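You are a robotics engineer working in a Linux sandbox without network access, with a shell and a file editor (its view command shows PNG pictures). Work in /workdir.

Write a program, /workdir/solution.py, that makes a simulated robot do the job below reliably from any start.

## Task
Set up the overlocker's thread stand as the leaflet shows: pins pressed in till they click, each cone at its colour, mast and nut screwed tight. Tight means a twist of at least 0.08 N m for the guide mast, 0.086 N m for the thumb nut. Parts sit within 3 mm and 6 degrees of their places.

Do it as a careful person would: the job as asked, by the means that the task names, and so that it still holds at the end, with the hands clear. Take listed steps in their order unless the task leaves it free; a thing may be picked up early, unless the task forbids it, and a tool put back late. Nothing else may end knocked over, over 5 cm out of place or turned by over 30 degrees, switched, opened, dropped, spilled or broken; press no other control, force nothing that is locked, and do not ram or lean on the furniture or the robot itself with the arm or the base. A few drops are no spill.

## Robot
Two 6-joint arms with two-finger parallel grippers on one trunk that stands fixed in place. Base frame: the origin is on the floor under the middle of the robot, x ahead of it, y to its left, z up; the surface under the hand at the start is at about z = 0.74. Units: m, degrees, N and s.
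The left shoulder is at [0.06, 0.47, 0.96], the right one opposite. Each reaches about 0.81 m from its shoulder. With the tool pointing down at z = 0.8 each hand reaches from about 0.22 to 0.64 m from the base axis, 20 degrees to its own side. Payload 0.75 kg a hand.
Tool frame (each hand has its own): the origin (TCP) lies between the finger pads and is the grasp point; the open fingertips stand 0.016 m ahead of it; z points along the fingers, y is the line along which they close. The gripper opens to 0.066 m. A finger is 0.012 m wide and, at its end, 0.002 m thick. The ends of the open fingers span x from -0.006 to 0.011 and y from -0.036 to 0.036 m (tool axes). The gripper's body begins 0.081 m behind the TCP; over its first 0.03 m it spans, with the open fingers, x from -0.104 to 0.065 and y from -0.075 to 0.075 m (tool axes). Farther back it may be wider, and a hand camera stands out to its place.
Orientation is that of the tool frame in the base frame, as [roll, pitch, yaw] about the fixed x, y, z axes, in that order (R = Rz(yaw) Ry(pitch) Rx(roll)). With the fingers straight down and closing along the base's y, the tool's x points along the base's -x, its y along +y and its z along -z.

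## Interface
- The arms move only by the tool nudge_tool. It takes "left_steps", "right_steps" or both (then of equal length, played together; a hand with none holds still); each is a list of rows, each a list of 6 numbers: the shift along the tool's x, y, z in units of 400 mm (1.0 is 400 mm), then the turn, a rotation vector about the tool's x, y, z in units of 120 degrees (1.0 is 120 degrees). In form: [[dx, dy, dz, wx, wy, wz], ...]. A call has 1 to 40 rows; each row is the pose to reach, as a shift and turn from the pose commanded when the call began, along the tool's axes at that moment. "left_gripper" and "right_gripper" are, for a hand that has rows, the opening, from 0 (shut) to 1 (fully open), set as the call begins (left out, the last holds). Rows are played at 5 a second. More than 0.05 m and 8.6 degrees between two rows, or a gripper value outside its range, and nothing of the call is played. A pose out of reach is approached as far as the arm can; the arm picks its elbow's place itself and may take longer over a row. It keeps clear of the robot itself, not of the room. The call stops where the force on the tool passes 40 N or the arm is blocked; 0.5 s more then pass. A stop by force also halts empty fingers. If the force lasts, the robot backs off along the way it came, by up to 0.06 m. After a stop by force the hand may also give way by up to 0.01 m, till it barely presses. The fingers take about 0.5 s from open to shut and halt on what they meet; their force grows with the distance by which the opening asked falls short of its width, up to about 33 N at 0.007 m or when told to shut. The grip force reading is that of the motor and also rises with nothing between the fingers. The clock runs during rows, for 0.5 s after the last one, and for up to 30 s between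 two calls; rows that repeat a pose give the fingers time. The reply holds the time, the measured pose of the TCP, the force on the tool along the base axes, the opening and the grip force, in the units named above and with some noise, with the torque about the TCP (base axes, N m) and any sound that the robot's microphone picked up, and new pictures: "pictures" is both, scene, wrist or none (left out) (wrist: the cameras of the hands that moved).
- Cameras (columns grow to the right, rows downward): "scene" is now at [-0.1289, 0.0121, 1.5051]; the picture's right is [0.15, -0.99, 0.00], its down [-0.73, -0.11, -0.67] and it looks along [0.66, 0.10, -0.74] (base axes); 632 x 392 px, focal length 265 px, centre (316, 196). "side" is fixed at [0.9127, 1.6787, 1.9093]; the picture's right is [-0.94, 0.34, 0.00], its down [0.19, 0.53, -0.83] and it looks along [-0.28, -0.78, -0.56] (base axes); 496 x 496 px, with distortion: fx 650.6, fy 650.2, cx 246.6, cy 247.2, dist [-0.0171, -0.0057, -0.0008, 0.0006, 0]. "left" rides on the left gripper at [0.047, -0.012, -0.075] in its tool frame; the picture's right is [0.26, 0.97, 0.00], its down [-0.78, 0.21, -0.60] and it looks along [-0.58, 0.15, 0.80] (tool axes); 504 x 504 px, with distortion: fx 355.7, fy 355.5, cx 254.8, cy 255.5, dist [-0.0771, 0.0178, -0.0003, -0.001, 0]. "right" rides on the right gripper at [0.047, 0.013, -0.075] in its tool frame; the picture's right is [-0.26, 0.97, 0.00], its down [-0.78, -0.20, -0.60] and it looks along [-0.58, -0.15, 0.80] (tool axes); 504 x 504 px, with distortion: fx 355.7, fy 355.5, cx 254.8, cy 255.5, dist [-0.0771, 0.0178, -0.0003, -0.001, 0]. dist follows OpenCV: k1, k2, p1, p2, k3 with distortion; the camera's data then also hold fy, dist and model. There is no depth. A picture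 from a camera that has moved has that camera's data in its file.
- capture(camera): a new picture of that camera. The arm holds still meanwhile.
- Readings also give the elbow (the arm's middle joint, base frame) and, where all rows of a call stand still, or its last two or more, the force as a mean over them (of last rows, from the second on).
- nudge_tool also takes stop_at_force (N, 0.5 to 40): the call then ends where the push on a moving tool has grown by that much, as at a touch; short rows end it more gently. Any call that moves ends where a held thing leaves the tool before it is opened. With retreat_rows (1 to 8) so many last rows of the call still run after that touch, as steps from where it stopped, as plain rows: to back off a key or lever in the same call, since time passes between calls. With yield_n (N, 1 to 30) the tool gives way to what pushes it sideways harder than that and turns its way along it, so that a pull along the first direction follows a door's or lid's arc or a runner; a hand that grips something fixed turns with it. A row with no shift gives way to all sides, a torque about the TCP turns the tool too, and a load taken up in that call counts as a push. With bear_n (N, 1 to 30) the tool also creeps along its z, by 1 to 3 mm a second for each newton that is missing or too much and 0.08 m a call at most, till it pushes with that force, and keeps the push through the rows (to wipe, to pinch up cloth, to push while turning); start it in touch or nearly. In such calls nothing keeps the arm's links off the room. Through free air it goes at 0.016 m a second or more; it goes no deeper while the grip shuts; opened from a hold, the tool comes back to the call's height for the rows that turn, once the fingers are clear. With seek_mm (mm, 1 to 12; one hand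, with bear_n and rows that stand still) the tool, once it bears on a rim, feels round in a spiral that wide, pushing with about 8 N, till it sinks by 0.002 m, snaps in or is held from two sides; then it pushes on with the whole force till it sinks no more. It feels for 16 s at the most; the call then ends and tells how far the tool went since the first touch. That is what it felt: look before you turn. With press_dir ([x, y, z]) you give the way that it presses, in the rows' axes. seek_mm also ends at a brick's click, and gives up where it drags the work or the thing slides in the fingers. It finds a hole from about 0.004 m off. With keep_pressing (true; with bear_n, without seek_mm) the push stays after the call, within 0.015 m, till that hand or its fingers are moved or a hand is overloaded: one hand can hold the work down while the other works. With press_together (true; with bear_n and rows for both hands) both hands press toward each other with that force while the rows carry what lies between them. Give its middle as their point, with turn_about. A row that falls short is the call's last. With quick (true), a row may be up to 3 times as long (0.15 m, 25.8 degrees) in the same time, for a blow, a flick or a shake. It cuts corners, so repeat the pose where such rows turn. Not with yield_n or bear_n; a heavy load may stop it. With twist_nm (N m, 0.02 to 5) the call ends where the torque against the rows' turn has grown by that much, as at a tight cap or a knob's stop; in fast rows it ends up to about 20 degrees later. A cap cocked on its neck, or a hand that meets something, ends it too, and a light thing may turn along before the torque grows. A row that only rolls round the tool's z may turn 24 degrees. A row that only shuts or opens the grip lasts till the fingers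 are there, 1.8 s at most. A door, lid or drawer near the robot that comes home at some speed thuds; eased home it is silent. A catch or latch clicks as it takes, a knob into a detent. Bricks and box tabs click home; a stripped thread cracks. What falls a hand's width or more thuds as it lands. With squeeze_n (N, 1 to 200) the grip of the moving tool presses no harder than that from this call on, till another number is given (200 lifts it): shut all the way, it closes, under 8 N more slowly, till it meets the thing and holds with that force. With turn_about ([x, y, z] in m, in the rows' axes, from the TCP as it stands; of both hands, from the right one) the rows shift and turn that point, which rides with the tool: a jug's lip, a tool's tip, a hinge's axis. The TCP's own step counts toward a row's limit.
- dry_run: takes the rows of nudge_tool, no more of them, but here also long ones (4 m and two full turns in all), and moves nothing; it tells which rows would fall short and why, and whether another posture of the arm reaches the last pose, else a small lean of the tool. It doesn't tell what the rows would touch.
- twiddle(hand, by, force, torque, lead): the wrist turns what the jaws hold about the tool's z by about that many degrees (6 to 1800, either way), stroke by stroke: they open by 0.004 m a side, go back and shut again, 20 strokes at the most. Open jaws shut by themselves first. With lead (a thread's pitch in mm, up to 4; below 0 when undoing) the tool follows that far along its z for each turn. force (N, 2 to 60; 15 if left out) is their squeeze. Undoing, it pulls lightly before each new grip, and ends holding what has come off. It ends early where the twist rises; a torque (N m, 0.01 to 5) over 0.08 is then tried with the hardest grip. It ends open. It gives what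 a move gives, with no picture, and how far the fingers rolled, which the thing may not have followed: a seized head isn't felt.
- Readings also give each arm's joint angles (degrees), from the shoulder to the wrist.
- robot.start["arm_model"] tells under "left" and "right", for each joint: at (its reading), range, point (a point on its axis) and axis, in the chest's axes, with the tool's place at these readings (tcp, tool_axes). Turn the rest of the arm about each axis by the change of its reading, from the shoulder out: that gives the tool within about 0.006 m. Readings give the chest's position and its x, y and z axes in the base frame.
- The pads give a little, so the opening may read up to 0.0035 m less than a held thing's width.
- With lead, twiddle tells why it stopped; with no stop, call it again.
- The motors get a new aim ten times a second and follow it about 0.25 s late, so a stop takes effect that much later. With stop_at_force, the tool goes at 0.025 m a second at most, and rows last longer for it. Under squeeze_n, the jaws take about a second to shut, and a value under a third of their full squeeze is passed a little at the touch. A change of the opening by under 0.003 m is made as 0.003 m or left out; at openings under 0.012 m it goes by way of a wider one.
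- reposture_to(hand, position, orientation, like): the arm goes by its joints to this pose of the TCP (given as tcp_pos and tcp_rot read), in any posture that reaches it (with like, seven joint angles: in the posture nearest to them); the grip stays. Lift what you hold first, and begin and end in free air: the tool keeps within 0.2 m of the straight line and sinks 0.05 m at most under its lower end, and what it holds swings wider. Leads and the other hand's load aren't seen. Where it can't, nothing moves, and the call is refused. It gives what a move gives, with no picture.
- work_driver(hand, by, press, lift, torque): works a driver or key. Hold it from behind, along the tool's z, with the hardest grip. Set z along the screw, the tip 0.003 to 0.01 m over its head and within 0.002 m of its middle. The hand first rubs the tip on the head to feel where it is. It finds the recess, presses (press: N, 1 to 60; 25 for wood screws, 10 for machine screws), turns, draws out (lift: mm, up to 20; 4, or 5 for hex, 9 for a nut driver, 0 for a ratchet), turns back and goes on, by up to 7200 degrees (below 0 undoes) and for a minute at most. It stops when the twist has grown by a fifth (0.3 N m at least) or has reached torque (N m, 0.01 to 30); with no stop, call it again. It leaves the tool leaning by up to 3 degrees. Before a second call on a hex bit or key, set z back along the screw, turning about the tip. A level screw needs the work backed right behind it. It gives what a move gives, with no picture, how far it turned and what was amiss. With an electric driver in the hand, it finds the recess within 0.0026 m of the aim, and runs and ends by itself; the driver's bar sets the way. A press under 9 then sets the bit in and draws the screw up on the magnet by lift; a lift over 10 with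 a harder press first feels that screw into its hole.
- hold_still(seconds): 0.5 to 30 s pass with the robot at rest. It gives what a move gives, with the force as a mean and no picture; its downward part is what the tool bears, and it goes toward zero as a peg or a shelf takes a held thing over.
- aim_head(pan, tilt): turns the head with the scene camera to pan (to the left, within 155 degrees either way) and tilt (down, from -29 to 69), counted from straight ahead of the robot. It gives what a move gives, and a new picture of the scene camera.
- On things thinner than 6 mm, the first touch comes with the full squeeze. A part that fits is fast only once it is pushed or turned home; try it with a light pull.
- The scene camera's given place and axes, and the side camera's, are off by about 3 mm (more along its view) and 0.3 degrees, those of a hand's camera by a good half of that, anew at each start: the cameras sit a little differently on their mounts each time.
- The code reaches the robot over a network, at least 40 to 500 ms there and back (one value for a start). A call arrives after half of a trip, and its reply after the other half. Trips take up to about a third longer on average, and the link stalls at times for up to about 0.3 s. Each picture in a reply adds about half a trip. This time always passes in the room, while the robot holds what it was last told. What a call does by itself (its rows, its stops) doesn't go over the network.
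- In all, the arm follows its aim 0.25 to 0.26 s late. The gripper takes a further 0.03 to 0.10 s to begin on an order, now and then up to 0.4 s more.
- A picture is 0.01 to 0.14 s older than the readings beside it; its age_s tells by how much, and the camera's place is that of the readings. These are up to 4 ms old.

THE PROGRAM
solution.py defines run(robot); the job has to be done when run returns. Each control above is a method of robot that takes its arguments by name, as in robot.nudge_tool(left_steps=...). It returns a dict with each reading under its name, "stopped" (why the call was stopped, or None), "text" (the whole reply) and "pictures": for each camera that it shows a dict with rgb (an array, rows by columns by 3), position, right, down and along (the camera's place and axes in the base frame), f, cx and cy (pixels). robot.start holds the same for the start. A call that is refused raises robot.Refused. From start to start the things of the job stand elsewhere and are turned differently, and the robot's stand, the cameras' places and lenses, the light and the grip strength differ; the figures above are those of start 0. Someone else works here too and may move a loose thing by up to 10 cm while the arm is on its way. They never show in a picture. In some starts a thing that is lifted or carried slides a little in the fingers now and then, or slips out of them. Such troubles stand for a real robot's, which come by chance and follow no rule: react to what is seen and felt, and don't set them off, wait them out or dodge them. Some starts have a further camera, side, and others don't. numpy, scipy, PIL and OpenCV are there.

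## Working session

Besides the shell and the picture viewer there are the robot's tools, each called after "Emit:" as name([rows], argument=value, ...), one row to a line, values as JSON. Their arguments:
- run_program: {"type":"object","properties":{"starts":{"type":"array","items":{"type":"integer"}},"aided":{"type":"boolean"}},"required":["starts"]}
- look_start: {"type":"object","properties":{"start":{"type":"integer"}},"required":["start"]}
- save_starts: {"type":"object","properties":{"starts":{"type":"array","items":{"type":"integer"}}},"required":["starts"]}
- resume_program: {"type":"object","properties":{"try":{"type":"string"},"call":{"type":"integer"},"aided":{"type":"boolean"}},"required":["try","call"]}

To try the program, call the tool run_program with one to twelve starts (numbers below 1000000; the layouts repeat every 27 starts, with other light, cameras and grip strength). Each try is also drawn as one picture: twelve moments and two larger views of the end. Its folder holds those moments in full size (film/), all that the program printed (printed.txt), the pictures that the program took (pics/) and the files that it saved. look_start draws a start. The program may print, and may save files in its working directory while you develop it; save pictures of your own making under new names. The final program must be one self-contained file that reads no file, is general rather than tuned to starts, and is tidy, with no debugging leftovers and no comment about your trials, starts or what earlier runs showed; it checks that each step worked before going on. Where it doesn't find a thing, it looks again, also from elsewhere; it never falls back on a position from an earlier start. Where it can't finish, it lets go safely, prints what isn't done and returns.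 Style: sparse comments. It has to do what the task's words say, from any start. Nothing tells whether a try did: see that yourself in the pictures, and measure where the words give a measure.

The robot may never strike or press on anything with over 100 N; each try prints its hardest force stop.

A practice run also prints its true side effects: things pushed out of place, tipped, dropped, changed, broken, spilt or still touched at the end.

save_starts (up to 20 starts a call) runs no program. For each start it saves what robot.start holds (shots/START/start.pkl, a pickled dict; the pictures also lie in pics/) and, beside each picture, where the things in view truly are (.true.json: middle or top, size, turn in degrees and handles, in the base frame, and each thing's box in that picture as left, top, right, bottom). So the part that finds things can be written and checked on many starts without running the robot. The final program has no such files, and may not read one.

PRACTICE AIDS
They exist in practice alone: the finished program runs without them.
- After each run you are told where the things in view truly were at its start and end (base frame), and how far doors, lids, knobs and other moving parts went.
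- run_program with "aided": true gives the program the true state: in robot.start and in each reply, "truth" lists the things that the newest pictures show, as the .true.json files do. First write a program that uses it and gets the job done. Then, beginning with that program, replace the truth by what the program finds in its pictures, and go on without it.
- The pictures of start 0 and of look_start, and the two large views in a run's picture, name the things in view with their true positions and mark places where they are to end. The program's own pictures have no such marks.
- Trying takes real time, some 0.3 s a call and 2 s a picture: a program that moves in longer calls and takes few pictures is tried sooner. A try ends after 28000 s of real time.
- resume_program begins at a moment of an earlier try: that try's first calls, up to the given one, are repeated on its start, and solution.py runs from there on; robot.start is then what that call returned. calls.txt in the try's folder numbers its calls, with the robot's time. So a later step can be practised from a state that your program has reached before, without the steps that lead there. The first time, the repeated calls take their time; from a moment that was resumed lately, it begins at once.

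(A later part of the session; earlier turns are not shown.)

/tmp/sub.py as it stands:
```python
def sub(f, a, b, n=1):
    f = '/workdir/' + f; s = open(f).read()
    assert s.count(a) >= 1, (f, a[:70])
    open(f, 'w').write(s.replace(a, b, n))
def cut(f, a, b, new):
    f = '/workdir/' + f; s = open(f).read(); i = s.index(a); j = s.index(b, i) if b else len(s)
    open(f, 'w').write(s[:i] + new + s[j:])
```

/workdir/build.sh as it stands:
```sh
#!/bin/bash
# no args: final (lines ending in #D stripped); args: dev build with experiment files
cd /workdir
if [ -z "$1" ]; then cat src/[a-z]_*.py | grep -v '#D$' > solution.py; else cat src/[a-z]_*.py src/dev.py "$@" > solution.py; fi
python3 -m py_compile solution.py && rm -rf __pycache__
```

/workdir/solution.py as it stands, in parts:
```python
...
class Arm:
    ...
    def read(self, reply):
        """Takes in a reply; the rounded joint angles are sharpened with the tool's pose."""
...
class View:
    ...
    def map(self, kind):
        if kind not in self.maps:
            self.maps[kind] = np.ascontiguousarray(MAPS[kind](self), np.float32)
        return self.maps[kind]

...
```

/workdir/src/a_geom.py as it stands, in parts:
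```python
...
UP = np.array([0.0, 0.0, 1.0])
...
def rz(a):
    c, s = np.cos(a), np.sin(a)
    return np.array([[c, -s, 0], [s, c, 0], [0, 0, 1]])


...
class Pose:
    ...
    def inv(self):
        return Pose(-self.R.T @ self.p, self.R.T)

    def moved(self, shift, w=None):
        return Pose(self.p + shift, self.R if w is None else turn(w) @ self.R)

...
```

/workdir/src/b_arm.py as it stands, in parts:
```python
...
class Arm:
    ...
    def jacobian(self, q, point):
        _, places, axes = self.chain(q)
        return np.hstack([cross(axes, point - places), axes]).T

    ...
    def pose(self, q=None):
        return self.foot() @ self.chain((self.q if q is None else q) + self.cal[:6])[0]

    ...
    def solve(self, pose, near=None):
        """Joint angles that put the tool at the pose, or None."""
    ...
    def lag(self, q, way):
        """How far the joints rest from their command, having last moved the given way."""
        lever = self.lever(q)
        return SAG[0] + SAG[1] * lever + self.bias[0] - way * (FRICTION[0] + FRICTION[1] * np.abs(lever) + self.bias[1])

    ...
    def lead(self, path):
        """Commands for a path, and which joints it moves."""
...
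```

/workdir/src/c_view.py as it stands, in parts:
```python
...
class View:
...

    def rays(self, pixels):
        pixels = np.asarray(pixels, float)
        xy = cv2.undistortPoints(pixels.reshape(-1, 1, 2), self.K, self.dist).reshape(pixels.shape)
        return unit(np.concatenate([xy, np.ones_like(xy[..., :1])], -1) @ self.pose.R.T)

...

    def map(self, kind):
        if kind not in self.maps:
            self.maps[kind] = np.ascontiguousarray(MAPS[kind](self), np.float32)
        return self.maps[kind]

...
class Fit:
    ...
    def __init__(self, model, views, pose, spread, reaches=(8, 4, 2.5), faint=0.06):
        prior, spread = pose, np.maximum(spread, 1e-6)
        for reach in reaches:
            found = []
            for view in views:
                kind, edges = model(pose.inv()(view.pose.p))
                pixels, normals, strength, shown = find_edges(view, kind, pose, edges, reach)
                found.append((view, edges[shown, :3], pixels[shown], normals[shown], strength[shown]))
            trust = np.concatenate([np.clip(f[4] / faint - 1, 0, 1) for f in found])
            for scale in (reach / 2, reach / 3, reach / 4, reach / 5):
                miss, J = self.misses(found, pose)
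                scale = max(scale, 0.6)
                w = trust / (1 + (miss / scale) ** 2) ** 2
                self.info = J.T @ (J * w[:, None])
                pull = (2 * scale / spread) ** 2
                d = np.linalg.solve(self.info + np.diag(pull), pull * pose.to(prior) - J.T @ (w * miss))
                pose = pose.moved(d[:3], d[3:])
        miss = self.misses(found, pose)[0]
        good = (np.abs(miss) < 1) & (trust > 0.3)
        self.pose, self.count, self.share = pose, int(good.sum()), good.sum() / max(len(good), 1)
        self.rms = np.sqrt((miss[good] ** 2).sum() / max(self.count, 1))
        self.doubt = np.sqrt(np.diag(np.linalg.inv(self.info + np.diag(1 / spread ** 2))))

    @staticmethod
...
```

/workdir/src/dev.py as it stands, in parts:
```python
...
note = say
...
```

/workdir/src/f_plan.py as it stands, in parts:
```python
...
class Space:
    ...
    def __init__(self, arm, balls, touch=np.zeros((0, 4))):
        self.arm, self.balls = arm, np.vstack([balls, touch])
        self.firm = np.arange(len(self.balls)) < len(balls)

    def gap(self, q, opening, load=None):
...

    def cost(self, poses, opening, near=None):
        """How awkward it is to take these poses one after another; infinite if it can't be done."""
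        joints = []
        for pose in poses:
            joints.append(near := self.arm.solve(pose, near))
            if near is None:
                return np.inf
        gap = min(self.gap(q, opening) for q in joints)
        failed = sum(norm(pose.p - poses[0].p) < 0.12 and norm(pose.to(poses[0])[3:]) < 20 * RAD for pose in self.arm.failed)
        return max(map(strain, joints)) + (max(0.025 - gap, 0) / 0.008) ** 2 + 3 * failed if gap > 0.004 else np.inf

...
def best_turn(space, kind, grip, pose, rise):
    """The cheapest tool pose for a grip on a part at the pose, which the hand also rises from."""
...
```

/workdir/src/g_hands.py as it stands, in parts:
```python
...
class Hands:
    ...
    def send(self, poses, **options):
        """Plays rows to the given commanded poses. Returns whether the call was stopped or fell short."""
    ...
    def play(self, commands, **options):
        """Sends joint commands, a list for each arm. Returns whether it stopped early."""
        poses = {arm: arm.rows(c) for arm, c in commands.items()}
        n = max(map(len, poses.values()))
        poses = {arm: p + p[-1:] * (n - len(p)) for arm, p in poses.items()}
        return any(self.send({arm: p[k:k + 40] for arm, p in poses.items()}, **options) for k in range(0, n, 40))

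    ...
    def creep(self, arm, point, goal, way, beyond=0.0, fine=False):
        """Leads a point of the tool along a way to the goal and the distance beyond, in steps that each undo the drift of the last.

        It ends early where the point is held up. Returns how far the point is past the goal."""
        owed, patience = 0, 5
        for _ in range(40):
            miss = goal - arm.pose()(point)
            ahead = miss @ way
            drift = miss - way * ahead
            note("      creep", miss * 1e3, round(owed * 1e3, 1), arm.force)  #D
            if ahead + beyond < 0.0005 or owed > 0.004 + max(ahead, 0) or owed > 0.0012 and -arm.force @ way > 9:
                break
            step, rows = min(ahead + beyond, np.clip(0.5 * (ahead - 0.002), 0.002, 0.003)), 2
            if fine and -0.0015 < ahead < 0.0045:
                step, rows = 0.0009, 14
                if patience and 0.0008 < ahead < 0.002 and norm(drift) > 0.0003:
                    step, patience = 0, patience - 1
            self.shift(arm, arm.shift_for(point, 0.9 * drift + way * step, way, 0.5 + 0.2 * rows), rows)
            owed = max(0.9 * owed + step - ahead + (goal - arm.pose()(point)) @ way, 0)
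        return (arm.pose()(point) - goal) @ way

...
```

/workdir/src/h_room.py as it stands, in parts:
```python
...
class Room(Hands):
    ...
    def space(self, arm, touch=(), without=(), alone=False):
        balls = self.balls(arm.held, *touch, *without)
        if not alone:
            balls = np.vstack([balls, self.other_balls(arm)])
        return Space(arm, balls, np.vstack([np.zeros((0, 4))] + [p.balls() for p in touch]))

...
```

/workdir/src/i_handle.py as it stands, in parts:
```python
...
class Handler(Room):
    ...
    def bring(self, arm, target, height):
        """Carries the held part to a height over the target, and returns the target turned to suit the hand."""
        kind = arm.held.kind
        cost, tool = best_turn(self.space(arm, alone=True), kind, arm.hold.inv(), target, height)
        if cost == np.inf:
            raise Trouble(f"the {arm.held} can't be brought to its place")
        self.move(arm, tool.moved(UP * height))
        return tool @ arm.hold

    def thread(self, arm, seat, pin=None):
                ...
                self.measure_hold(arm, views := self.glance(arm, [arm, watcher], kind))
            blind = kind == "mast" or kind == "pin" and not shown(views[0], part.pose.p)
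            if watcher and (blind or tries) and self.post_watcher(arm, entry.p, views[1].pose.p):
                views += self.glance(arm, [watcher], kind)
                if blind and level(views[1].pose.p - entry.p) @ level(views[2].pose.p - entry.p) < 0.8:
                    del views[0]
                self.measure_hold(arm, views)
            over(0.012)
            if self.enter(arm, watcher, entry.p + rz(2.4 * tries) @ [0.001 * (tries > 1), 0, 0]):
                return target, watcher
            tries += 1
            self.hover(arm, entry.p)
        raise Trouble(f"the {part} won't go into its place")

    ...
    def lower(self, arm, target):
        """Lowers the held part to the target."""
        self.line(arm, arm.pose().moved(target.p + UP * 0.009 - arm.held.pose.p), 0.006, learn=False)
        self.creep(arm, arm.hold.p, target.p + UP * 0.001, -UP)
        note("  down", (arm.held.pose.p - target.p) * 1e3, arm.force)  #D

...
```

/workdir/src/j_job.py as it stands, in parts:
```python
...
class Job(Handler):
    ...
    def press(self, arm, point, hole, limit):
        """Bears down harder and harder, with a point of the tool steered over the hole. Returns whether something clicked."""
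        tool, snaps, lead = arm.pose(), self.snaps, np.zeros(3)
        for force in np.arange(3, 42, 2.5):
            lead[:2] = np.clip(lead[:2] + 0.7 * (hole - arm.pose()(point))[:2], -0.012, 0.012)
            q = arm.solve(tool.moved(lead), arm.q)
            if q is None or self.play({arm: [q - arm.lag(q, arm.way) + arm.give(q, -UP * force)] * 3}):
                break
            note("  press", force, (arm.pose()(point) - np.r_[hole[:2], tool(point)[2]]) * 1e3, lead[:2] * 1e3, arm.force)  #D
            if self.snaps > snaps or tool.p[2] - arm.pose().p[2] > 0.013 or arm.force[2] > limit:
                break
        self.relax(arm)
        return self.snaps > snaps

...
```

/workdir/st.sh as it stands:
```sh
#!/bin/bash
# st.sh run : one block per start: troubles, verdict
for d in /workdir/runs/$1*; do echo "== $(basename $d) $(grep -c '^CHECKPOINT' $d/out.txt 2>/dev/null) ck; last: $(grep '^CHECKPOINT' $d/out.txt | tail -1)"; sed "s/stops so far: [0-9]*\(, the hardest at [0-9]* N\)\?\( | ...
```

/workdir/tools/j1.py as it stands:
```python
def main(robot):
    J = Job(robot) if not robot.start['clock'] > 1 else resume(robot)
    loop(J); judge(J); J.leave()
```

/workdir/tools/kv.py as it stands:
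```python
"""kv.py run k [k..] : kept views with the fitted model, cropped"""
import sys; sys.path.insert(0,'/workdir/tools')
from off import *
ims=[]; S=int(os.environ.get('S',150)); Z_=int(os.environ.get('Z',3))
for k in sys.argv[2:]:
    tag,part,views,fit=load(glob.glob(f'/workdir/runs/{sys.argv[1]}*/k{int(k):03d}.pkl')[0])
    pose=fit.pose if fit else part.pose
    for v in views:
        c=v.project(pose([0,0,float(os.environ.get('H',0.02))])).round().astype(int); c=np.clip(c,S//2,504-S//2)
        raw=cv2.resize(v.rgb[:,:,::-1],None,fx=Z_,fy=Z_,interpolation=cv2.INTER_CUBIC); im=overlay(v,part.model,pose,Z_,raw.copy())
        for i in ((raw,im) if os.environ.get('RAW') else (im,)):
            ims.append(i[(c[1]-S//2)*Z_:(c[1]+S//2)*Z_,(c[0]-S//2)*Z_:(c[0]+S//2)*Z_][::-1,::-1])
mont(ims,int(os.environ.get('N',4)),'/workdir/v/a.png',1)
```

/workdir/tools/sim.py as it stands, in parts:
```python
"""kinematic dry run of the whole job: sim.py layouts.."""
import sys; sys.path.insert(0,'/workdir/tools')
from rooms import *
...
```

```bash
cd /workdir && grep -h JUDGE runs/054_*/out.txt | cut -c1-330; for r in 36 19; do awk '/STEP put cone 1/,/STEP put guide/' runs/054_start$r/out.txt | grep -E "held|down|sits|left|try" | cut -c1-150; done | head -60
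```

```text
JUDGE h0,-0,0/0 h-1,1,0/0 h0,0,0/0 h1,1,0/0 m-0,1,0/0 c-1,-0,-0/0 c0,-0,-0/0 c1,1,-0/0 c2,1,-0/0 p-0,1,0/0 p-0,1,0/0 p0,-1,0/0 p0,-0,0/0 g-1,0,-0/0y0 n-0,1,-0/0
JUDGE h0,-0,0/0 h-0,1,0/0 h0,-1,0/0 h0,0,0/0 m0,0,0/0 c-1,1,-0/0 c0,0,-0/0 c1,-1,-0/0 c-1,-1,-0/0 p0,0,0/0 p-0,1,0/0 p0,-0,0/0 p0,-1,0/0 g-0,1,-0/0y0 n0,0,-0/0
JUDGE h0,-0,0/0 h0,-0,0/0 h0,0,0/0 h0,0,0/0 m1,0,0/0 c0,1,-0/0 c1,1,-0/0 c1,-1,-0/0 c0,-1,-0/0 p0,-0,0/0 p0,-0,0/0 p0,1,0/0 p0,0,0/0 g-1,1,-0/0y0 n1,0,-0/0
JUDGE h0,-1,0/0 h0,1,0/0 h1,-0,0/0 h0,1,0/0 m1,0,0/0 c1,1,-0/0 c-0,2,-0/0 c1,-0,-0/0 c0,0,-0/0 p0,-1,0/0 p0,1,1/0 p0,1,0/0 p1,-0,0/0 g-1,0,-0/0y-2 n1,0,-0/0
JUDGE h0,-1,0/0 h0,-0,0/0 h-1,-0,0/0 h0,-1,0/0 m-1,-0,0/0 c0,0,-0/0 c0,1,-0/0 c0,1,-0/0 c-1,1,-0/0 p0,-1,0/0 p0,-1,0/0 p0,-0,0/0 p0,-0,0/0 g-0,-0,-0/0y0 n-1,-1,-0/0
JUDGE h1,-0,0/0 h-1,-1,0/0 h-1,1,0/0 h-1,0,0/0 m-1,0,0/0 c1,-1,-0/0 c-0,-0,-0/0 c-1,0,-0/0 c0,1,-0/0 p-0,-0,0/0 p-0,-0,0/0 p-1,-1,0/0 p-1,1,0/0 g-2,0,-0/0y-2 n-1,0,-0/0
JUDGE h1,1,0/0 h-1,-0,0/0 h-0,-1,0/0 h1,0,0/0 m-1,1,0/0 c1,1,-0/0 c1,1,-0/0 c0,0,-0/0 c1,1,-0/0 p-0,1,0/0 p-1,1,0/0 p-1,0,0/0 p-1,1,0/0 g-1,1,-0/0y0 n-1,1,-0/0
JUDGE h-0,-1,0/0 h1,-0,0/0 h-0,-1,0/0 h1,1,0/0 m-0,-1,0/0 c1,-3,-0/0 c1,-1,-0/0 c1,-0,-0/0 c-0,-0,-0/0 p-0,-0,1/0 p1,-0,0/0 p-0,-1,0/0 p-0,-1,0/0 g0,-0,-0/0y2 n-0,-1,-0/0
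JUDGE h-0,0,0/0 h0,1,0/0 h0,-0,0/0 h0,-0,0/0 m0,0,0/0 c0,1,-0/0 c-1,0,-0/0 c0,-0,-0/0 c-1,-1,-0/0 p1,0,0/0 p0,0,0/0 p0,1,0/0 p0,1,0/0 g-0,1,-0/0y-2 n0,0,-0/0
    anchor left 103 0.99 [ 0.51 -0.29 -0.19]
  held 149 0.68 [ 0.3   1.01 -0.04] [ 0.36 -0.41  0.01] T:-0.7,-0.6,z-0.1,tilt1/0.9
  try [ 0.57 -0.52 -3.78] [1.9 4.  3.5]
  down [-0.44 -1.4   1.09] [-0.6 -2.4  3.2]
    anchor left 91 0.98 [ 0.6  -0.27 -0.06]
  sits yellow cone 199 0.9 [ 0.04 -1.41  0.53] [ 0.01 -0.04 -0.  ] T:-0.2,-1.2,z-0.5,tilt0/0.0
  left yellow cone T:-0.2,-2.6,z0.0,tilt0/0.0
    anchor left 44 1.0 [ 0.19  0.2  -0.22]
  held 148 0.69 [-0.05 -0.2   0.26] [ 0.01 -0.23  0.03] T:0.1,-0.5,z0.1,tilt0/0.5
  try [ 0.01 -0.14 -3.74] [ 0.  -0.5 -0.3]
  down [ 0.36 -0.15  1.43] [2.6 5.  0.1]
    anchor left 18 1.0 [ 0.11 -0.18  0.06]
  sits red cone 189 0.88 [ 0.37 -0.06  0.79] [-0.01 -0.07  0.  ] T:-0.2,-0.6,z-0.8,tilt0/0.1
  left red cone T:0.1,-0.6,z0.0,tilt0/0.0
    anchor left 32 0.97 [ 0.3  -0.06  0.06]
  held 141 0.66 [-0.24 -0.28  0.46] [-0.17 -0.23  0.07] T:0.1,-0.8,z-0.2,tilt1/0.6
  try [-0.47 -0.6  -3.51] [ -5.9 -13.   -2.3]
  down [ 0.03 -0.8   1.4 ] [1.9 5.3 2.8]
    anchor left 28 1.0 [-0.02 -0.03  0.01]
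  sits green cone 184 0.9 [ 0.3  -0.43  0.64] [ 0.02 -0.04  0.  ] T:-0.8,-0.7,z-0.6,tilt0/0.0
  left green cone T:-0.6,-1.1,z0.0,tilt0/0.0
    anchor left 6 0.86 [ 0.08 -0.02  0.1 ]
  held 142 0.65 [-0.15 -0.13  0.12] [0.18 0.11 0.01] T:-0.7,-0.7,z-0.7,tilt0/0.2
  try [-0.48 -0.13 -3.51] [3.7 4.4 1.9]
  down [-0.4   0.2   1.47] [ 0.  -1.   3.8]
    anchor left 2 1.0 [-0.04 -0.03 -0.03]
  sits blue cone 181 0.89 [0.01 0.26 0.53] [ 0.14 -0.23  0.  ] T:-0.0,-0.3,z-0.5,tilt0/0.3
  left blue cone T:-0.2,-0.1,z0.0,tilt0/0.0
    anchor left 17 1.0 [-0.34 -1.27 -0.63]
  held 138 0.65 [0.38 0.82 0.07] [ 0.39 -0.12 -0.  ] T:0.9,-0.8,z-0.8,tilt0/0.7
  try [ 0.87  1.   -0.59] [4.5 3.7 1.9]
    anchor left 19 0.95 [-0.38 -1.1  -0.76]
  held 134 0.64 [ 0.02  0.07 -0.04] [ 0.02 -0.01  0.  ] T:0.2,-1.0,z-1.2,tilt1/0.8
    anchor left 61 0.98 [-0.13 -0.32  0.48]
  held 196 0.66 [-0.01 -0.32 -0.23] [-0.48  0.11 -0.  ] T:0.0,-0.8,z-0.7,tilt1/0.6
  try [-0.83 -1.29 -5.49] [ 9.9 12.9 -0.5]
  down [ 0.25 -1.3   1.42] [-2.8 -4.7  3.4]
    anchor left 49 1.0 [-0.16 -0.3   0.16]
  sits blue cone 185 0.91 [ 0.57 -0.74  0.8 ] [ 0.    0.16 -0.  ] T:-0.0,-1.2,z-0.8,tilt0/0.2
  left blue cone T:0.7,-1.9,z0.0,tilt0/0.0
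    anchor left 26 1.0 [-1.65 -0.34 -1.53]
  held 127 0.6 [-0.21 -0.05  0.11] [0.02 0.11 0.  ] T:-0.3,0.3,z-0.8,tilt0/0.1
  try [ 0.88 -0.64 -4.43] [6.  6.1 3. ]
  down [0.52 0.69 1.26] [7.4 7.7 3.7]
    anchor left 24 1.0 [-1.25 -0.48 -1.36]
  sits red cone 157 0.91 [1.02 1.   1.34] [ 0.16  0.09 -0.  ] T:0.1,0.3,z-1.3,tilt0/0.2
  left red cone T:1.2,1.2,z-0.0,tilt0/0.0
    anchor left 12 0.67 [-0.55 -0.78 -0.15]
  held? 45 0.49
  held 45 0.49 [-6.   -6.04 -6.08] [-3.63  2.77 -0.01] T:4.9,1.8,z-1.9,tilt2/4.5
  sits yellow cone 104 0.2 [-1.2   0.59 -5.49] [ 0.39  3.16 -0.01] T:139.4,10.8,z-16.4,tilt0/3.2
  sits green cone 114 0.26 [ 0.2   1.33 -5.72] [ 3.51 -3.04  0.01] T:27.3,71.1,z5.9,tilt0/4.6
    anchor left 45 1.0 [ 0.42 -0.16  0.  ]
  held 154 0.71 [-0.25  0.44 -0.54] [ 0.31  0.12 -0.01] T:0.3,-0.5,z-0.5,tilt0/0.3
  try [ 0.12  0.18 -3.57] [1.1 1.  0.6]
  down [-0.63 -0.14  1.09] [-3.4 -3.2  1.7]
    anchor left 41 1.0 [ 0.23 -0.27 -0.07]
  sits green cone 186 0.9 [-0.42 -0.03  0.82] [ 0.06  0.26 -0.  ] T:-0.2,-0.7,z-0.8,tilt0/0.3
  left green cone T:-0.4,-0.8,z0.0,tilt0/0.0
    HEARD 853 stopped in row 7 (right hand): the held thing left the tool; the commanded pose is now the measured one
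```

```bash
cd /workdir && cat > /tmp/ed.py <<'E'
import sys; sys.path.insert(0,'/workdir/tools')
from sub import *
sub('src/g_hands.py','owed > 0.0012 and -arm.force @ way > 9','owed > 0.0012 and arm.force[2] > 10')
sub('src/j_job.py','''        tool, snaps, lead = arm.pose(), self.snaps, np.zeros(3)
        for force in np.arange(3, 42, 2.5):
            lead[:2] = np.clip(lead[:2] + 0.7 * (hole - arm.pose()(point))[:2], -0.012, 0.012)
            q = arm.solve(tool.moved(lead), arm.q)
            if q is None or self.play({arm: [q - arm.lag(q, arm.way) + arm.give(q, -UP * force)] * 3}):
                break
''','''        tool, aim, snaps, lead = arm.pose(), arm.aim, self.snaps, np.zeros(3)
        for force in np.arange(3, 42, 2.5):
            lead[:2] = np.clip(lead[:2] + 0.7 * (hole - arm.pose()(point))[:2], -0.012, 0.012)
            give = arm.jacobian(arm.q, arm.pose().p) @ arm.give(arm.q, -UP * force)
            if self.send({arm: [aim.moved(give[:3] + lead, give[3:])] * 3}):
                break
''')
sub('src/i_handle.py','rz(2.4 * tries) @ [0.001 * (tries > 1), 0, 0]','rz(2.4 * tries) @ [0.0007 * np.sqrt(max(tries - 1, 0)), 0, 0]')
sub('src/i_handle.py','''        self.creep(arm, arm.hold.p, target.p + UP * 0.001, -UP)
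        note("  down"''','''        self.creep(arm, arm.hold.p, target.p + UP * 0.001, -UP, fine=arm.held.kind == "cone")
        note("  down"''')
sub('src/f_plan.py','''        self.firm = np.arange(len(self.balls)) < len(balls)
''','''        self.firm, self.least = np.arange(len(self.balls)) < len(balls), 0.004
''')
sub('src/f_plan.py','''    def cost(self, poses, opening, near=None):
        """How awkward it is to take these poses one after another; infinite if it can't be done."""
        joints = []
''','''    def cost(self, poses, opening):
        """How awkward it is to take these poses one after another; infinite if it can't be done."""
        joints, near = [], None
''')
sub('src/f_plan.py','if gap > 0.004 else np.inf','if gap > self.least else np.inf')
sub('src/i_handle.py','''        kind = arm.held.kind
        cost, tool = best_turn(self.space(arm, alone=True), kind, arm.hold.inv(), target, height)
''','''        space = self.space(arm, alone=True)
        space.least = 0.002
        cost, tool = best_turn(space, arm.held.kind, arm.hold.inv(), target, height)
''')
E
python3 /tmp/ed.py; grep -n "\.cost(" src/*.py | cut -c1-170; grep -h -B3 -A12 -m1 "  press" runs/054_start29/out.txt | cut -c1-150; cat tools/j2.py
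```

```text
src/f_plan.py:188:        best = min(best, (space.cost(poses, HANDLING[kind].opening), tool), key=first)
src/i_handle.py:79:                cost = space.cost([tool, tool @ Pose(-UP * APPROACH), top], 0.036) + 3 * (R[:, 0] @ mast.pose.axis > 0) + 30 * neck
src/i_handle.py:131:        cost, side = min([(space.cost([side], arm.opening) + max(0.01 - space.gap(arm.solve(side), arm.opening, load), 0) * 1e3, side)
src/i_handle.py:332:                    best = min(best, (cost + space.cost(poses, 0.03), arm, tool, shift * share), key=first)
src/j_job.py:95:                options.append((space.cost([tool, tool.moved(UP * 0.025)], 0.004) + (tilt / 15) ** 2, arm, tool, tip))
src/j_job.py:190:                options.append((space.cost(tools, 0.036) + (tilt / 40) ** 2 + 0.06 / abs(x), arm, grip))
      creep [0.07 0.09 1.65] 3.8 [-2.5  2.7  2.6]
      creep [-0.13 -0.39  4.15] 2.9 [ 8.1 -3.3  3.7]
  try [ 0.13  0.39 -4.15] [ 8.1 -3.3  3.7]
  press 3.0 [ 0.12 -0.3  -4.34] [ 0.04 -0.02] [-12.    5.3   6.4]
  press 5.5 [-0.02 -0.04 -4.99] [-0.04  0.19] [-2.2  0.7 10.4]
    HEARD 198 heard: snap
  press 8.0 [ -0.45   0.1  -10.32] [-0.03  0.22] [ 3.3 -0.8 12.2]
    anchor left 110 0.99 [-0.24 -0.11  0.5 ]
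    anchor right 178 0.98 [ 0.11 -0.04  0.09]
  sits pin 67 0.78 [-0.01  0.03 10.58] [ 0.29  0.13 -0.  ] T:-0.2,-0.0,z-10.6,tilt0/0.3
    kept 11
  left pin T:-0.1,-0.2,z0.0,tilt0/0.0
CHECKPOINT pin1 202 541.3
STEP put pin 2 of 4 in its place
fetch pin 1 [0.7] 541.3
pick pin left tilt 25 (59, np.float64(0.81), array([-0.18, -0.3 ,  0.49]), 'T:-2.6,1.7,z-0.6,tilt0/0.2') None
def main(robot):
    J = Job(robot) if not robot.start['clock'] > 1 else resume(robot)
    loop(J, until=lambda w: 'holder' in w); judge(J)
```

```bash
cd /workdir && cp -r src bak/src_055 && ./build.sh && wc solution.py && python3 -m pyflakes solution.py 2>&1 | head; cat > tools/unused.py <<'E'
import ast,re,sys
s=open('/workdir/solution.py').read(); t=ast.parse(s)
names=set()
for n in ast.walk(t):
    if isinstance(n,(ast.FunctionDef,ast.ClassDef)): names.add(n.name)
for n in t.body:
    if isinstance(n,ast.Assign):
        for x in ast.walk(n):
            if isinstance(x,ast.Name) and isinstance(x.ctx,ast.Store): names.add(x.id)
    if isinstance(n,(ast.Import,ast.ImportFrom)):
        for a in n.names: names.add(a.asname or a.name)
for k in sorted(names):
    if len(re.findall(r'\b'+k+r'\b',s))<2 and not k.startswith('__'): print('unused',k)
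st={n.attr for n in ast.walk(t) if isinstance(n,ast.Attribute) and isinstance(n.ctx,ast.Store)}
ld={n.attr for n in ast.walk(t) if isinstance(n,ast.Attribute) and isinstance(n.ctx,ast.Load)}
print('attrs never read',st-ld)
for f in ast.walk(t):
    if isinstance(f,ast.FunctionDef):
        S={n.id for n in ast.walk(f) if isinstance(n,ast.Name) and isinstance(n.ctx,ast.Store)}|{a.arg for a in f.args.args}
        L={n.id for n in ast.walk(f) if isinstance(n,ast.Name) and isinstance(n.ctx,ast.Load)}
        u=S-L-{'_','self'}
        if u: print('locals',f.name,u)
import builtins
G=names|set(dir(builtins))
for f in t.body:
    S={n.id for n in ast.walk(f) if isinstance(n,ast.Name) and isinstance(n.ctx,ast.Store)}|{n.arg for n in ast.walk(f) if isinstance(n,ast.arg)}|{n.name for n in ast.walk(f) if isinstance(n,ast.ExceptHandler)}
    u={n.id for n in ast.walk(f) if isinstance(n,ast.Name) and isinstance(n.ctx,ast.Load)}-S-G
    if u: print('undefined',getattr(f,'name',f.lineno),u)
print('longest line',max(map(len,s.split('\n'))), 'lines >140:',sum(len(l)>140 for l in s.split('\n')))
E
python3 tools/unused.py
```

```text
  2208  14433 111870 solution.py
python3.13: No module named pyflakes
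unused on_level
unused run
attrs never read {'rms', 'doubt'}
locals base_rim {'eye'}
locals base_model {'eye'}
longest line 147 lines >140: 11
```

```bash
cd /workdir && grep -n "rays\|on_level\|\.rms\|\.doubt" src/*.py tools/j[012].py tools/kv.py tools/tries.py tools/sim.py | cut -c1-140; cat > /tmp/ed.py <<'E'
import sys; sys.path.insert(0,'/workdir/tools')
from sub import *
cut('src/c_view.py','    def rays(self, pixels):','    def map(self, kind):','')
sub('src/c_view.py','''        self.rms = np.sqrt((miss[good] ** 2).sum() / max(self.count, 1))
''','')
sub('src/c_view.py','np.diag(1 / spread ** 2))))\n','np.diag(1 / spread ** 2))))  #D\n')
E
python3 /tmp/ed.py; ./build.sh; python3 tools/unused.py; ./build.sh tools/j2.py
```

```text
src/c_view.py:29:    def rays(self, pixels):
src/c_view.py:34:    def on_level(self, pixels, z):
src/c_view.py:35:        d = self.rays(pixels)
src/c_view.py:208:        self.rms = np.sqrt((miss[good] ** 2).sum() / max(self.count, 1))
src/c_view.py:209:        self.doubt = np.sqrt(np.diag(np.linalg.inv(self.info + np.diag(1 / spread ** 2))))
src/e_find.py:197:def strays(views, kind, colour, open_):
src/h_room.py:254:                self.enlist(views, kind, colour, n, strays(views, kind, colour, open_), 0.4)
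src/i_handle.py:175:        note("  lean", fit.count, round(fit.share, 2), fit.doubt[3:5] / RAD, upright.to(fit.pose)[3:5] / RAD, against(se
src/j_job.py:162:                note("  askew", fit.count, round(fit.share, 2), round(angle / RAD, 1), fit.doubt[3:] / RAD, against(self, g
unused run
attrs never read set()
locals base_rim {'eye'}
locals base_model {'eye'}
longest line 147 lines >140: 11
```

Emit:
run_program(starts=[54], aided=true)

```text
start 54: the program ran to its end; ended at 792 s after 310 calls; force stops 0; side effects: none; picture: runs/055_start54/film.png
truly, at the start (base frame, m): stand base middle [0.416, 0.091, 0.756], turned -89.0 degrees; cone holder middle [0.255, 0.361, 0.757], turned 75.0 degrees; overlock cone middle [0.638, -0.231, 0.792], turned 67.0 degrees; cone holder middle [0.59, 0.125, 0.757], turned -62.0 degrees; overlock cone middle [0.37, -0.193, 0.792], turned -140.0 degrees; cone holder middle [0.271, 0.171, 0.757], turned -123.0 degrees; overlock cone middle [0.393, -0.352, 0.792], turned 162.0 degrees; cone holder middle [0.264, -0.054, 0.757], turned 76.0 degrees; overlock cone middle [0.516, -0.202, 0.792], turned 60.0 degrees; thread guide middle [0.368, 0.443, 0.753], turned -85.0 degrees; spool pin middle [0.52, 0.47, 0.791], turned -62.0 degrees; spool pin middle [0.539, 0.435, 0.791], turned -62.0 degrees; spool pin middle [0.557, 0.399, 0.791], turned -62.0 degrees; spool pin middle [0.576, 0.364, 0.791], turned -62.0 degrees; guide mast middle [0.598, 0.322, 0.858], turned -62.0 degrees; thumb nut middle [0.274, -0.198, 0.75], turned 167.0 degrees
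truly, at the end (base frame, m): stand base middle [0.378, 0.13, 0.756], turned -79.0 degrees; cone holder middle [0.255, 0.361, 0.757], turned 75.0 degrees; overlock cone middle [0.638, -0.231, 0.792], turned 67.0 degrees; cone holder middle [0.59, 0.125, 0.757], turned -62.0 degrees; overlock cone middle [0.37, -0.193, 0.792], turned -140.0 degrees; cone holder middle [0.271, 0.171, 0.757], turned -123.0 degrees; overlock cone middle [0.393, -0.352, 0.792], turned 162.0 degrees; cone holder middle [0.264, -0.054, 0.757], turned 76.0 degrees; overlock cone middle [0.516, -0.202, 0.792], turned 60.0 degrees; thread guide middle [0.368, 0.443, 0.753], turned -85.0 degrees; spool pin middle [0.342, 0.233, 0.789], turned 167.0 degrees; spool pin middle [0.356, 0.163, 0.79], turned -132.0 degrees; spool pin middle [0.369, 0.092, 0.79], turned -62.0 degrees; spool pin middle [0.381, 0.022, 0.789], turned -90.0 degrees; guide mast middle [0.419, 0.138, 0.87], turned -130.0 degrees; thumb nut middle [0.274, -0.198, 0.75], turned 167.0 degrees
```

```bash
cd /workdir && ./st.sh 055 && grep -h "  press\|  try\|heard: snap" runs/055_start54/out.txt | cut -c1-130
```

```text
== 055_start54 8 ck; last: CHECKPOINT pin4 306 790.0
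JUDGE h-142,-61,-18/0 h9,223,-18/0 h-25,-81,-18/0 h51,-131,-18/0 m-0,-0,0/0 c296,202,-22/0 c208,-53,-22/0 c368,-61,-22/0 c244,88,-22/0 p0,0,0/0 p-1,1,1/0 p-0,-0,1/0 p-1,-2,0/2 g-309,35,-211/11y-6 n302,-207,-230/0
  try [ 0.03  0.22 -3.72] [ 2.7 -2.8  3.2]
  try [-0.23 -0.13 -4.01] [-7.4  4.5  3.8]
  press 3.0 [ 0.33 -1.02 -2.48] [-0.03  0.63] [-5.1  2.6  4.3]
  press 5.5 [ 0.12 -0.96 -3.75] [-0.26  1.34] [ 0.  -0.1  8. ]
  press 8.0 [ 0.42 -0.93 -5.54] [-0.34  2.01] [-2.4  1.3  9.5]
  press 10.5 [ 0.2  -0.78 -6.08] [-0.64  2.66] [ 3.4 -3.8 12.7]
    HEARD 180 heard: snap
  press 13.0 [ -0.41  -0.1  -10.06] [-0.77  3.21] [ 1.8 -2.5 12.8]
  try [ 0.02 -0.01 -3.53] [-2.4  0.7  2.2]
  press 3.0 [-0.22 -0.33 -1.23] [-0.06  0.4 ] [-1.3  1.1  4.8]
  press 5.5 [-0.61  0.62 -4.18] [0.09 0.63] [-3.4  2.1  5.4]
  press 8.0 [-0.42  0.86 -5.67] [0.52 0.2 ] [-2.1  3.5  7.3]
    HEARD 223 heard: snap
  press 10.5 [-0.86  1.77 -9.73] [ 0.81 -0.41] [-3.3  3.3  9.4]
  try [ 0.19  0.03 -5.01] [-5.2 10.6  3.9]
  press 3.0 [-1.26 -1.04 -2.79] [0.64 0.82] [-4.4  9.5  5.5]
  press 5.5 [-1.49 -1.03 -4.43] [1.52 1.55] [-3.8  3.7  9. ]
    HEARD 260 heard: snap
  press 8.0 [-1.28 -1.01 -7.7 ] [2.57 2.27] [-0.1 -1.1 11. ]
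  try [ 0.    0.44 -4.01] [ 3.7 -5.8  3.1]
  press 3.0 [-2.69  2.1  -1.32] [ 1.64 -1.38] [-1.2  2.5  7.2]
  press 5.5 [-2.61  2.19 -5.43] [ 3.52 -2.85] [-6.9 10.4  8.2]
    HEARD 302 heard: snap
  press 8.0 [ -1.45   1.27 -10.1 ] [ 5.35 -4.38] [-4.2  4.2 11.6]
```

```bash
cd /workdir && for d in runs/054_*; do grep -A1 "heard: snap" $d/out.txt | grep "press" | sed 's/  press//' | awk -F'[][]' '{printf "%s[%s] ", $1,$2}'; echo; done | cut -c1-200; awk '/STEP put pin 4/,/CHECKPOINT pin4/' runs/055_start54/out.txt | cut -c1-170
```

```text
 8.0 [-0.36  1.11 -9.13]  13.0 [-0.2   0.52 -9.62]  10.5 [ -0.66   2.1  -10.87]  10.5 [ -1.96   1.29 -10.72] 
 10.5 [ -0.11   0.26 -10.15]  8.0 [ -0.73  -0.9  -10.06]  8.0 [-0.9   1.86 -9.78]  8.0 [-1.16  1.12 -9.47] 
 8.0 [-0.35  0.93 -9.58]  13.0 [  0.71   0.71 -10.46]  8.0 [ -0.69   2.21 -10.57]  8.0 [-1.61  1.14 -9.94] 
 10.5 [-1.55  0.25 -8.46]  8.0 [-1.39  1.81 -9.1 ]  15.5 [  0.24   1.13 -10.11]  5.5 [ -0.94   0.33 -10.03] 
 10.5 [  0.01   1.11 -10.11]  8.0 [-0.47  0.35 -9.71]  8.0 [-1.34  0.95 -9.28]  8.0 [ -1.53   1.24 -10.12] 
 8.0 [ -0.45   0.1  -10.32]  8.0 [ -0.44   0.44 -10.42]  15.5 [ -0.64   1.33 -10.08]  8.0 [ -0.83   1.05 -10.31] 
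 8.0 [ -1.14   0.18 -10.04]  8.0 [  0.14   1.1  -10.2 ]  8.0 [ -1.57   1.11 -10.21]  8.0 [ -1.63   1.09 -10.63] 
 10.5 [ -1.24   1.8  -10.12]  18.0 [ -0.67   0.94 -10.7 ]  8.0 [ -1.07   0.55 -10.37]  10.5 [  0.63   0.15 -10.75] 
 8.0 [-0.59  0.23 -9.9 ]  8.0 [ -1.09   0.9  -11.4 ]  5.5 [-0.54  1.27 -9.68]  8.0 [ -1.13   1.69 -10.92] 
STEP put pin 4 of 4 in its place
fetch pin 3 [0.3] 683.5
pick pin left tilt 25 (55, np.float64(0.73), array([ 0.31, -0.33,  0.06]), 'T:1.2,-0.6,z-0.2,tilt0/0.2') None
    kept 15
      creep [ 4.12 -0.68 -7.91] 0.0 [-11.6   2.4   1.5]
      creep [ 3.82 -0.38 -3.74] 0.0 [-11.2   1.2   2. ]
      creep [ 0.83  0.1  -3.43] 0.4 [ 1.5 -0.6  4.3]
      creep [ 1.05  0.04 -1.3 ] 0.6 [-0.3 -1.1  4.4]
      creep [0.75 0.11 0.35] 0.5 [ 1.6 -0.5  4.8]
  gripped 0.0066 33.0 [-0.71 -0.52 -0.58]
    anchor left 37 0.97 [ 0.46 -0.    0.42]
    anchor right 174 0.99 [-0.11  0.09  0.23]
  held 71 0.83 [ 0.51 -0.46  0.41] [0.23 0.28 0.01] T:-1.2,0.2,z0.2,tilt1/1.2
    kept 16
      creep [ -4.32   0.1  -13.73] 0.0 [  7.7 -12.2  -3.2]
      creep [ -1.08   0.83 -11.37] 0.6 [  8.6 -11.9  -3.2]
      creep [-0.29 -0.22 -8.65] 0.9 [  6.8 -10.5  -2.3]
      creep [-0.78 -0.28 -6.29] 1.4 [ 5.5 -9.6 -0.5]
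      creep [ 0.24  0.58 -4.63] 1.8 [ 4.8 -6.6  0.8]
      creep [-0.32  0.84 -3.42] 2.4 [ 2.6 -7.4  1.6]
      creep [-0.08  0.02 -2.64] 2.3 [ 3.1 -4.5  1.3]
      creep [ 0.06 -0.53 -2.04] 2.3 [ 1.6 -2.9  0.8]
      creep [-0.19 -0.22 -1.7 ] 2.6 [ 0.1 -0.7  1.9]
      creep [-0.17 -0.78 -0.85] 2.4 [ 2.8 -4.3  1.7]
      creep [ 0.3   0.49 -1.05] 2.4 [-4.1  6.9  1.2]
      creep [ 0.23  0.11 -0.67] 1.8 [ 0.1 -1.5  0.8]
      creep [ 0.03 -0.05 -0.25] 2.1 [-1.8  0.9  0.6]
      creep [-0.   -0.19  0.04] 2.5 [-1.2  0.9  1.4]
      creep [-0.59  0.42  0.29] 2.9 [-0.6  0.7  3.1]
      creep [-0.48  0.3   0.59] 3.2 [-0.5  1.5  0.7]
      creep [-0.29  0.03  1.25] 3.1 [-1.   0.4 -0.1]
      creep [-0.11 -0.15  1.64] 3.3 [-0.3 -0.8  0.7]
      creep [-0.   -0.44  4.01] 2.6 [ 3.7 -5.8  3.1]
  try [ 0.    0.44 -4.01] [ 3.7 -5.8  3.1]
  press 3.0 [-2.69  2.1  -1.32] [ 1.64 -1.38] [-1.2  2.5  7.2]
  press 5.5 [-2.61  2.19 -5.43] [ 3.52 -2.85] [-6.9 10.4  8.2]
    HEARD 302 heard: snap
  press 8.0 [ -1.45   1.27 -10.1 ] [ 5.35 -4.38] [-4.2  4.2 11.6]
    anchor left 57 0.97 [0.12 0.08 0.29]
    anchor right 143 0.92 [ 0.03 -0.    0.56]
  sits pin 62 0.66 [-0.3   0.13 12.3 ] [-1.47 -1.68  0.  ] T:-0.3,-0.2,z-12.3,tilt2/2.2
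    kept 17
  left pin T:-1.9,1.1,z-0.0,tilt2/0.0
CHECKPOINT pin4 306 790.0
```

```bash
cd /workdir && ./build.sh tools/j1.py && df -h /workdir | tail -1 && du -sh runs
```

```text
/dev/vda        252G  8.9G   73G  11% /
7.1G	runs
```

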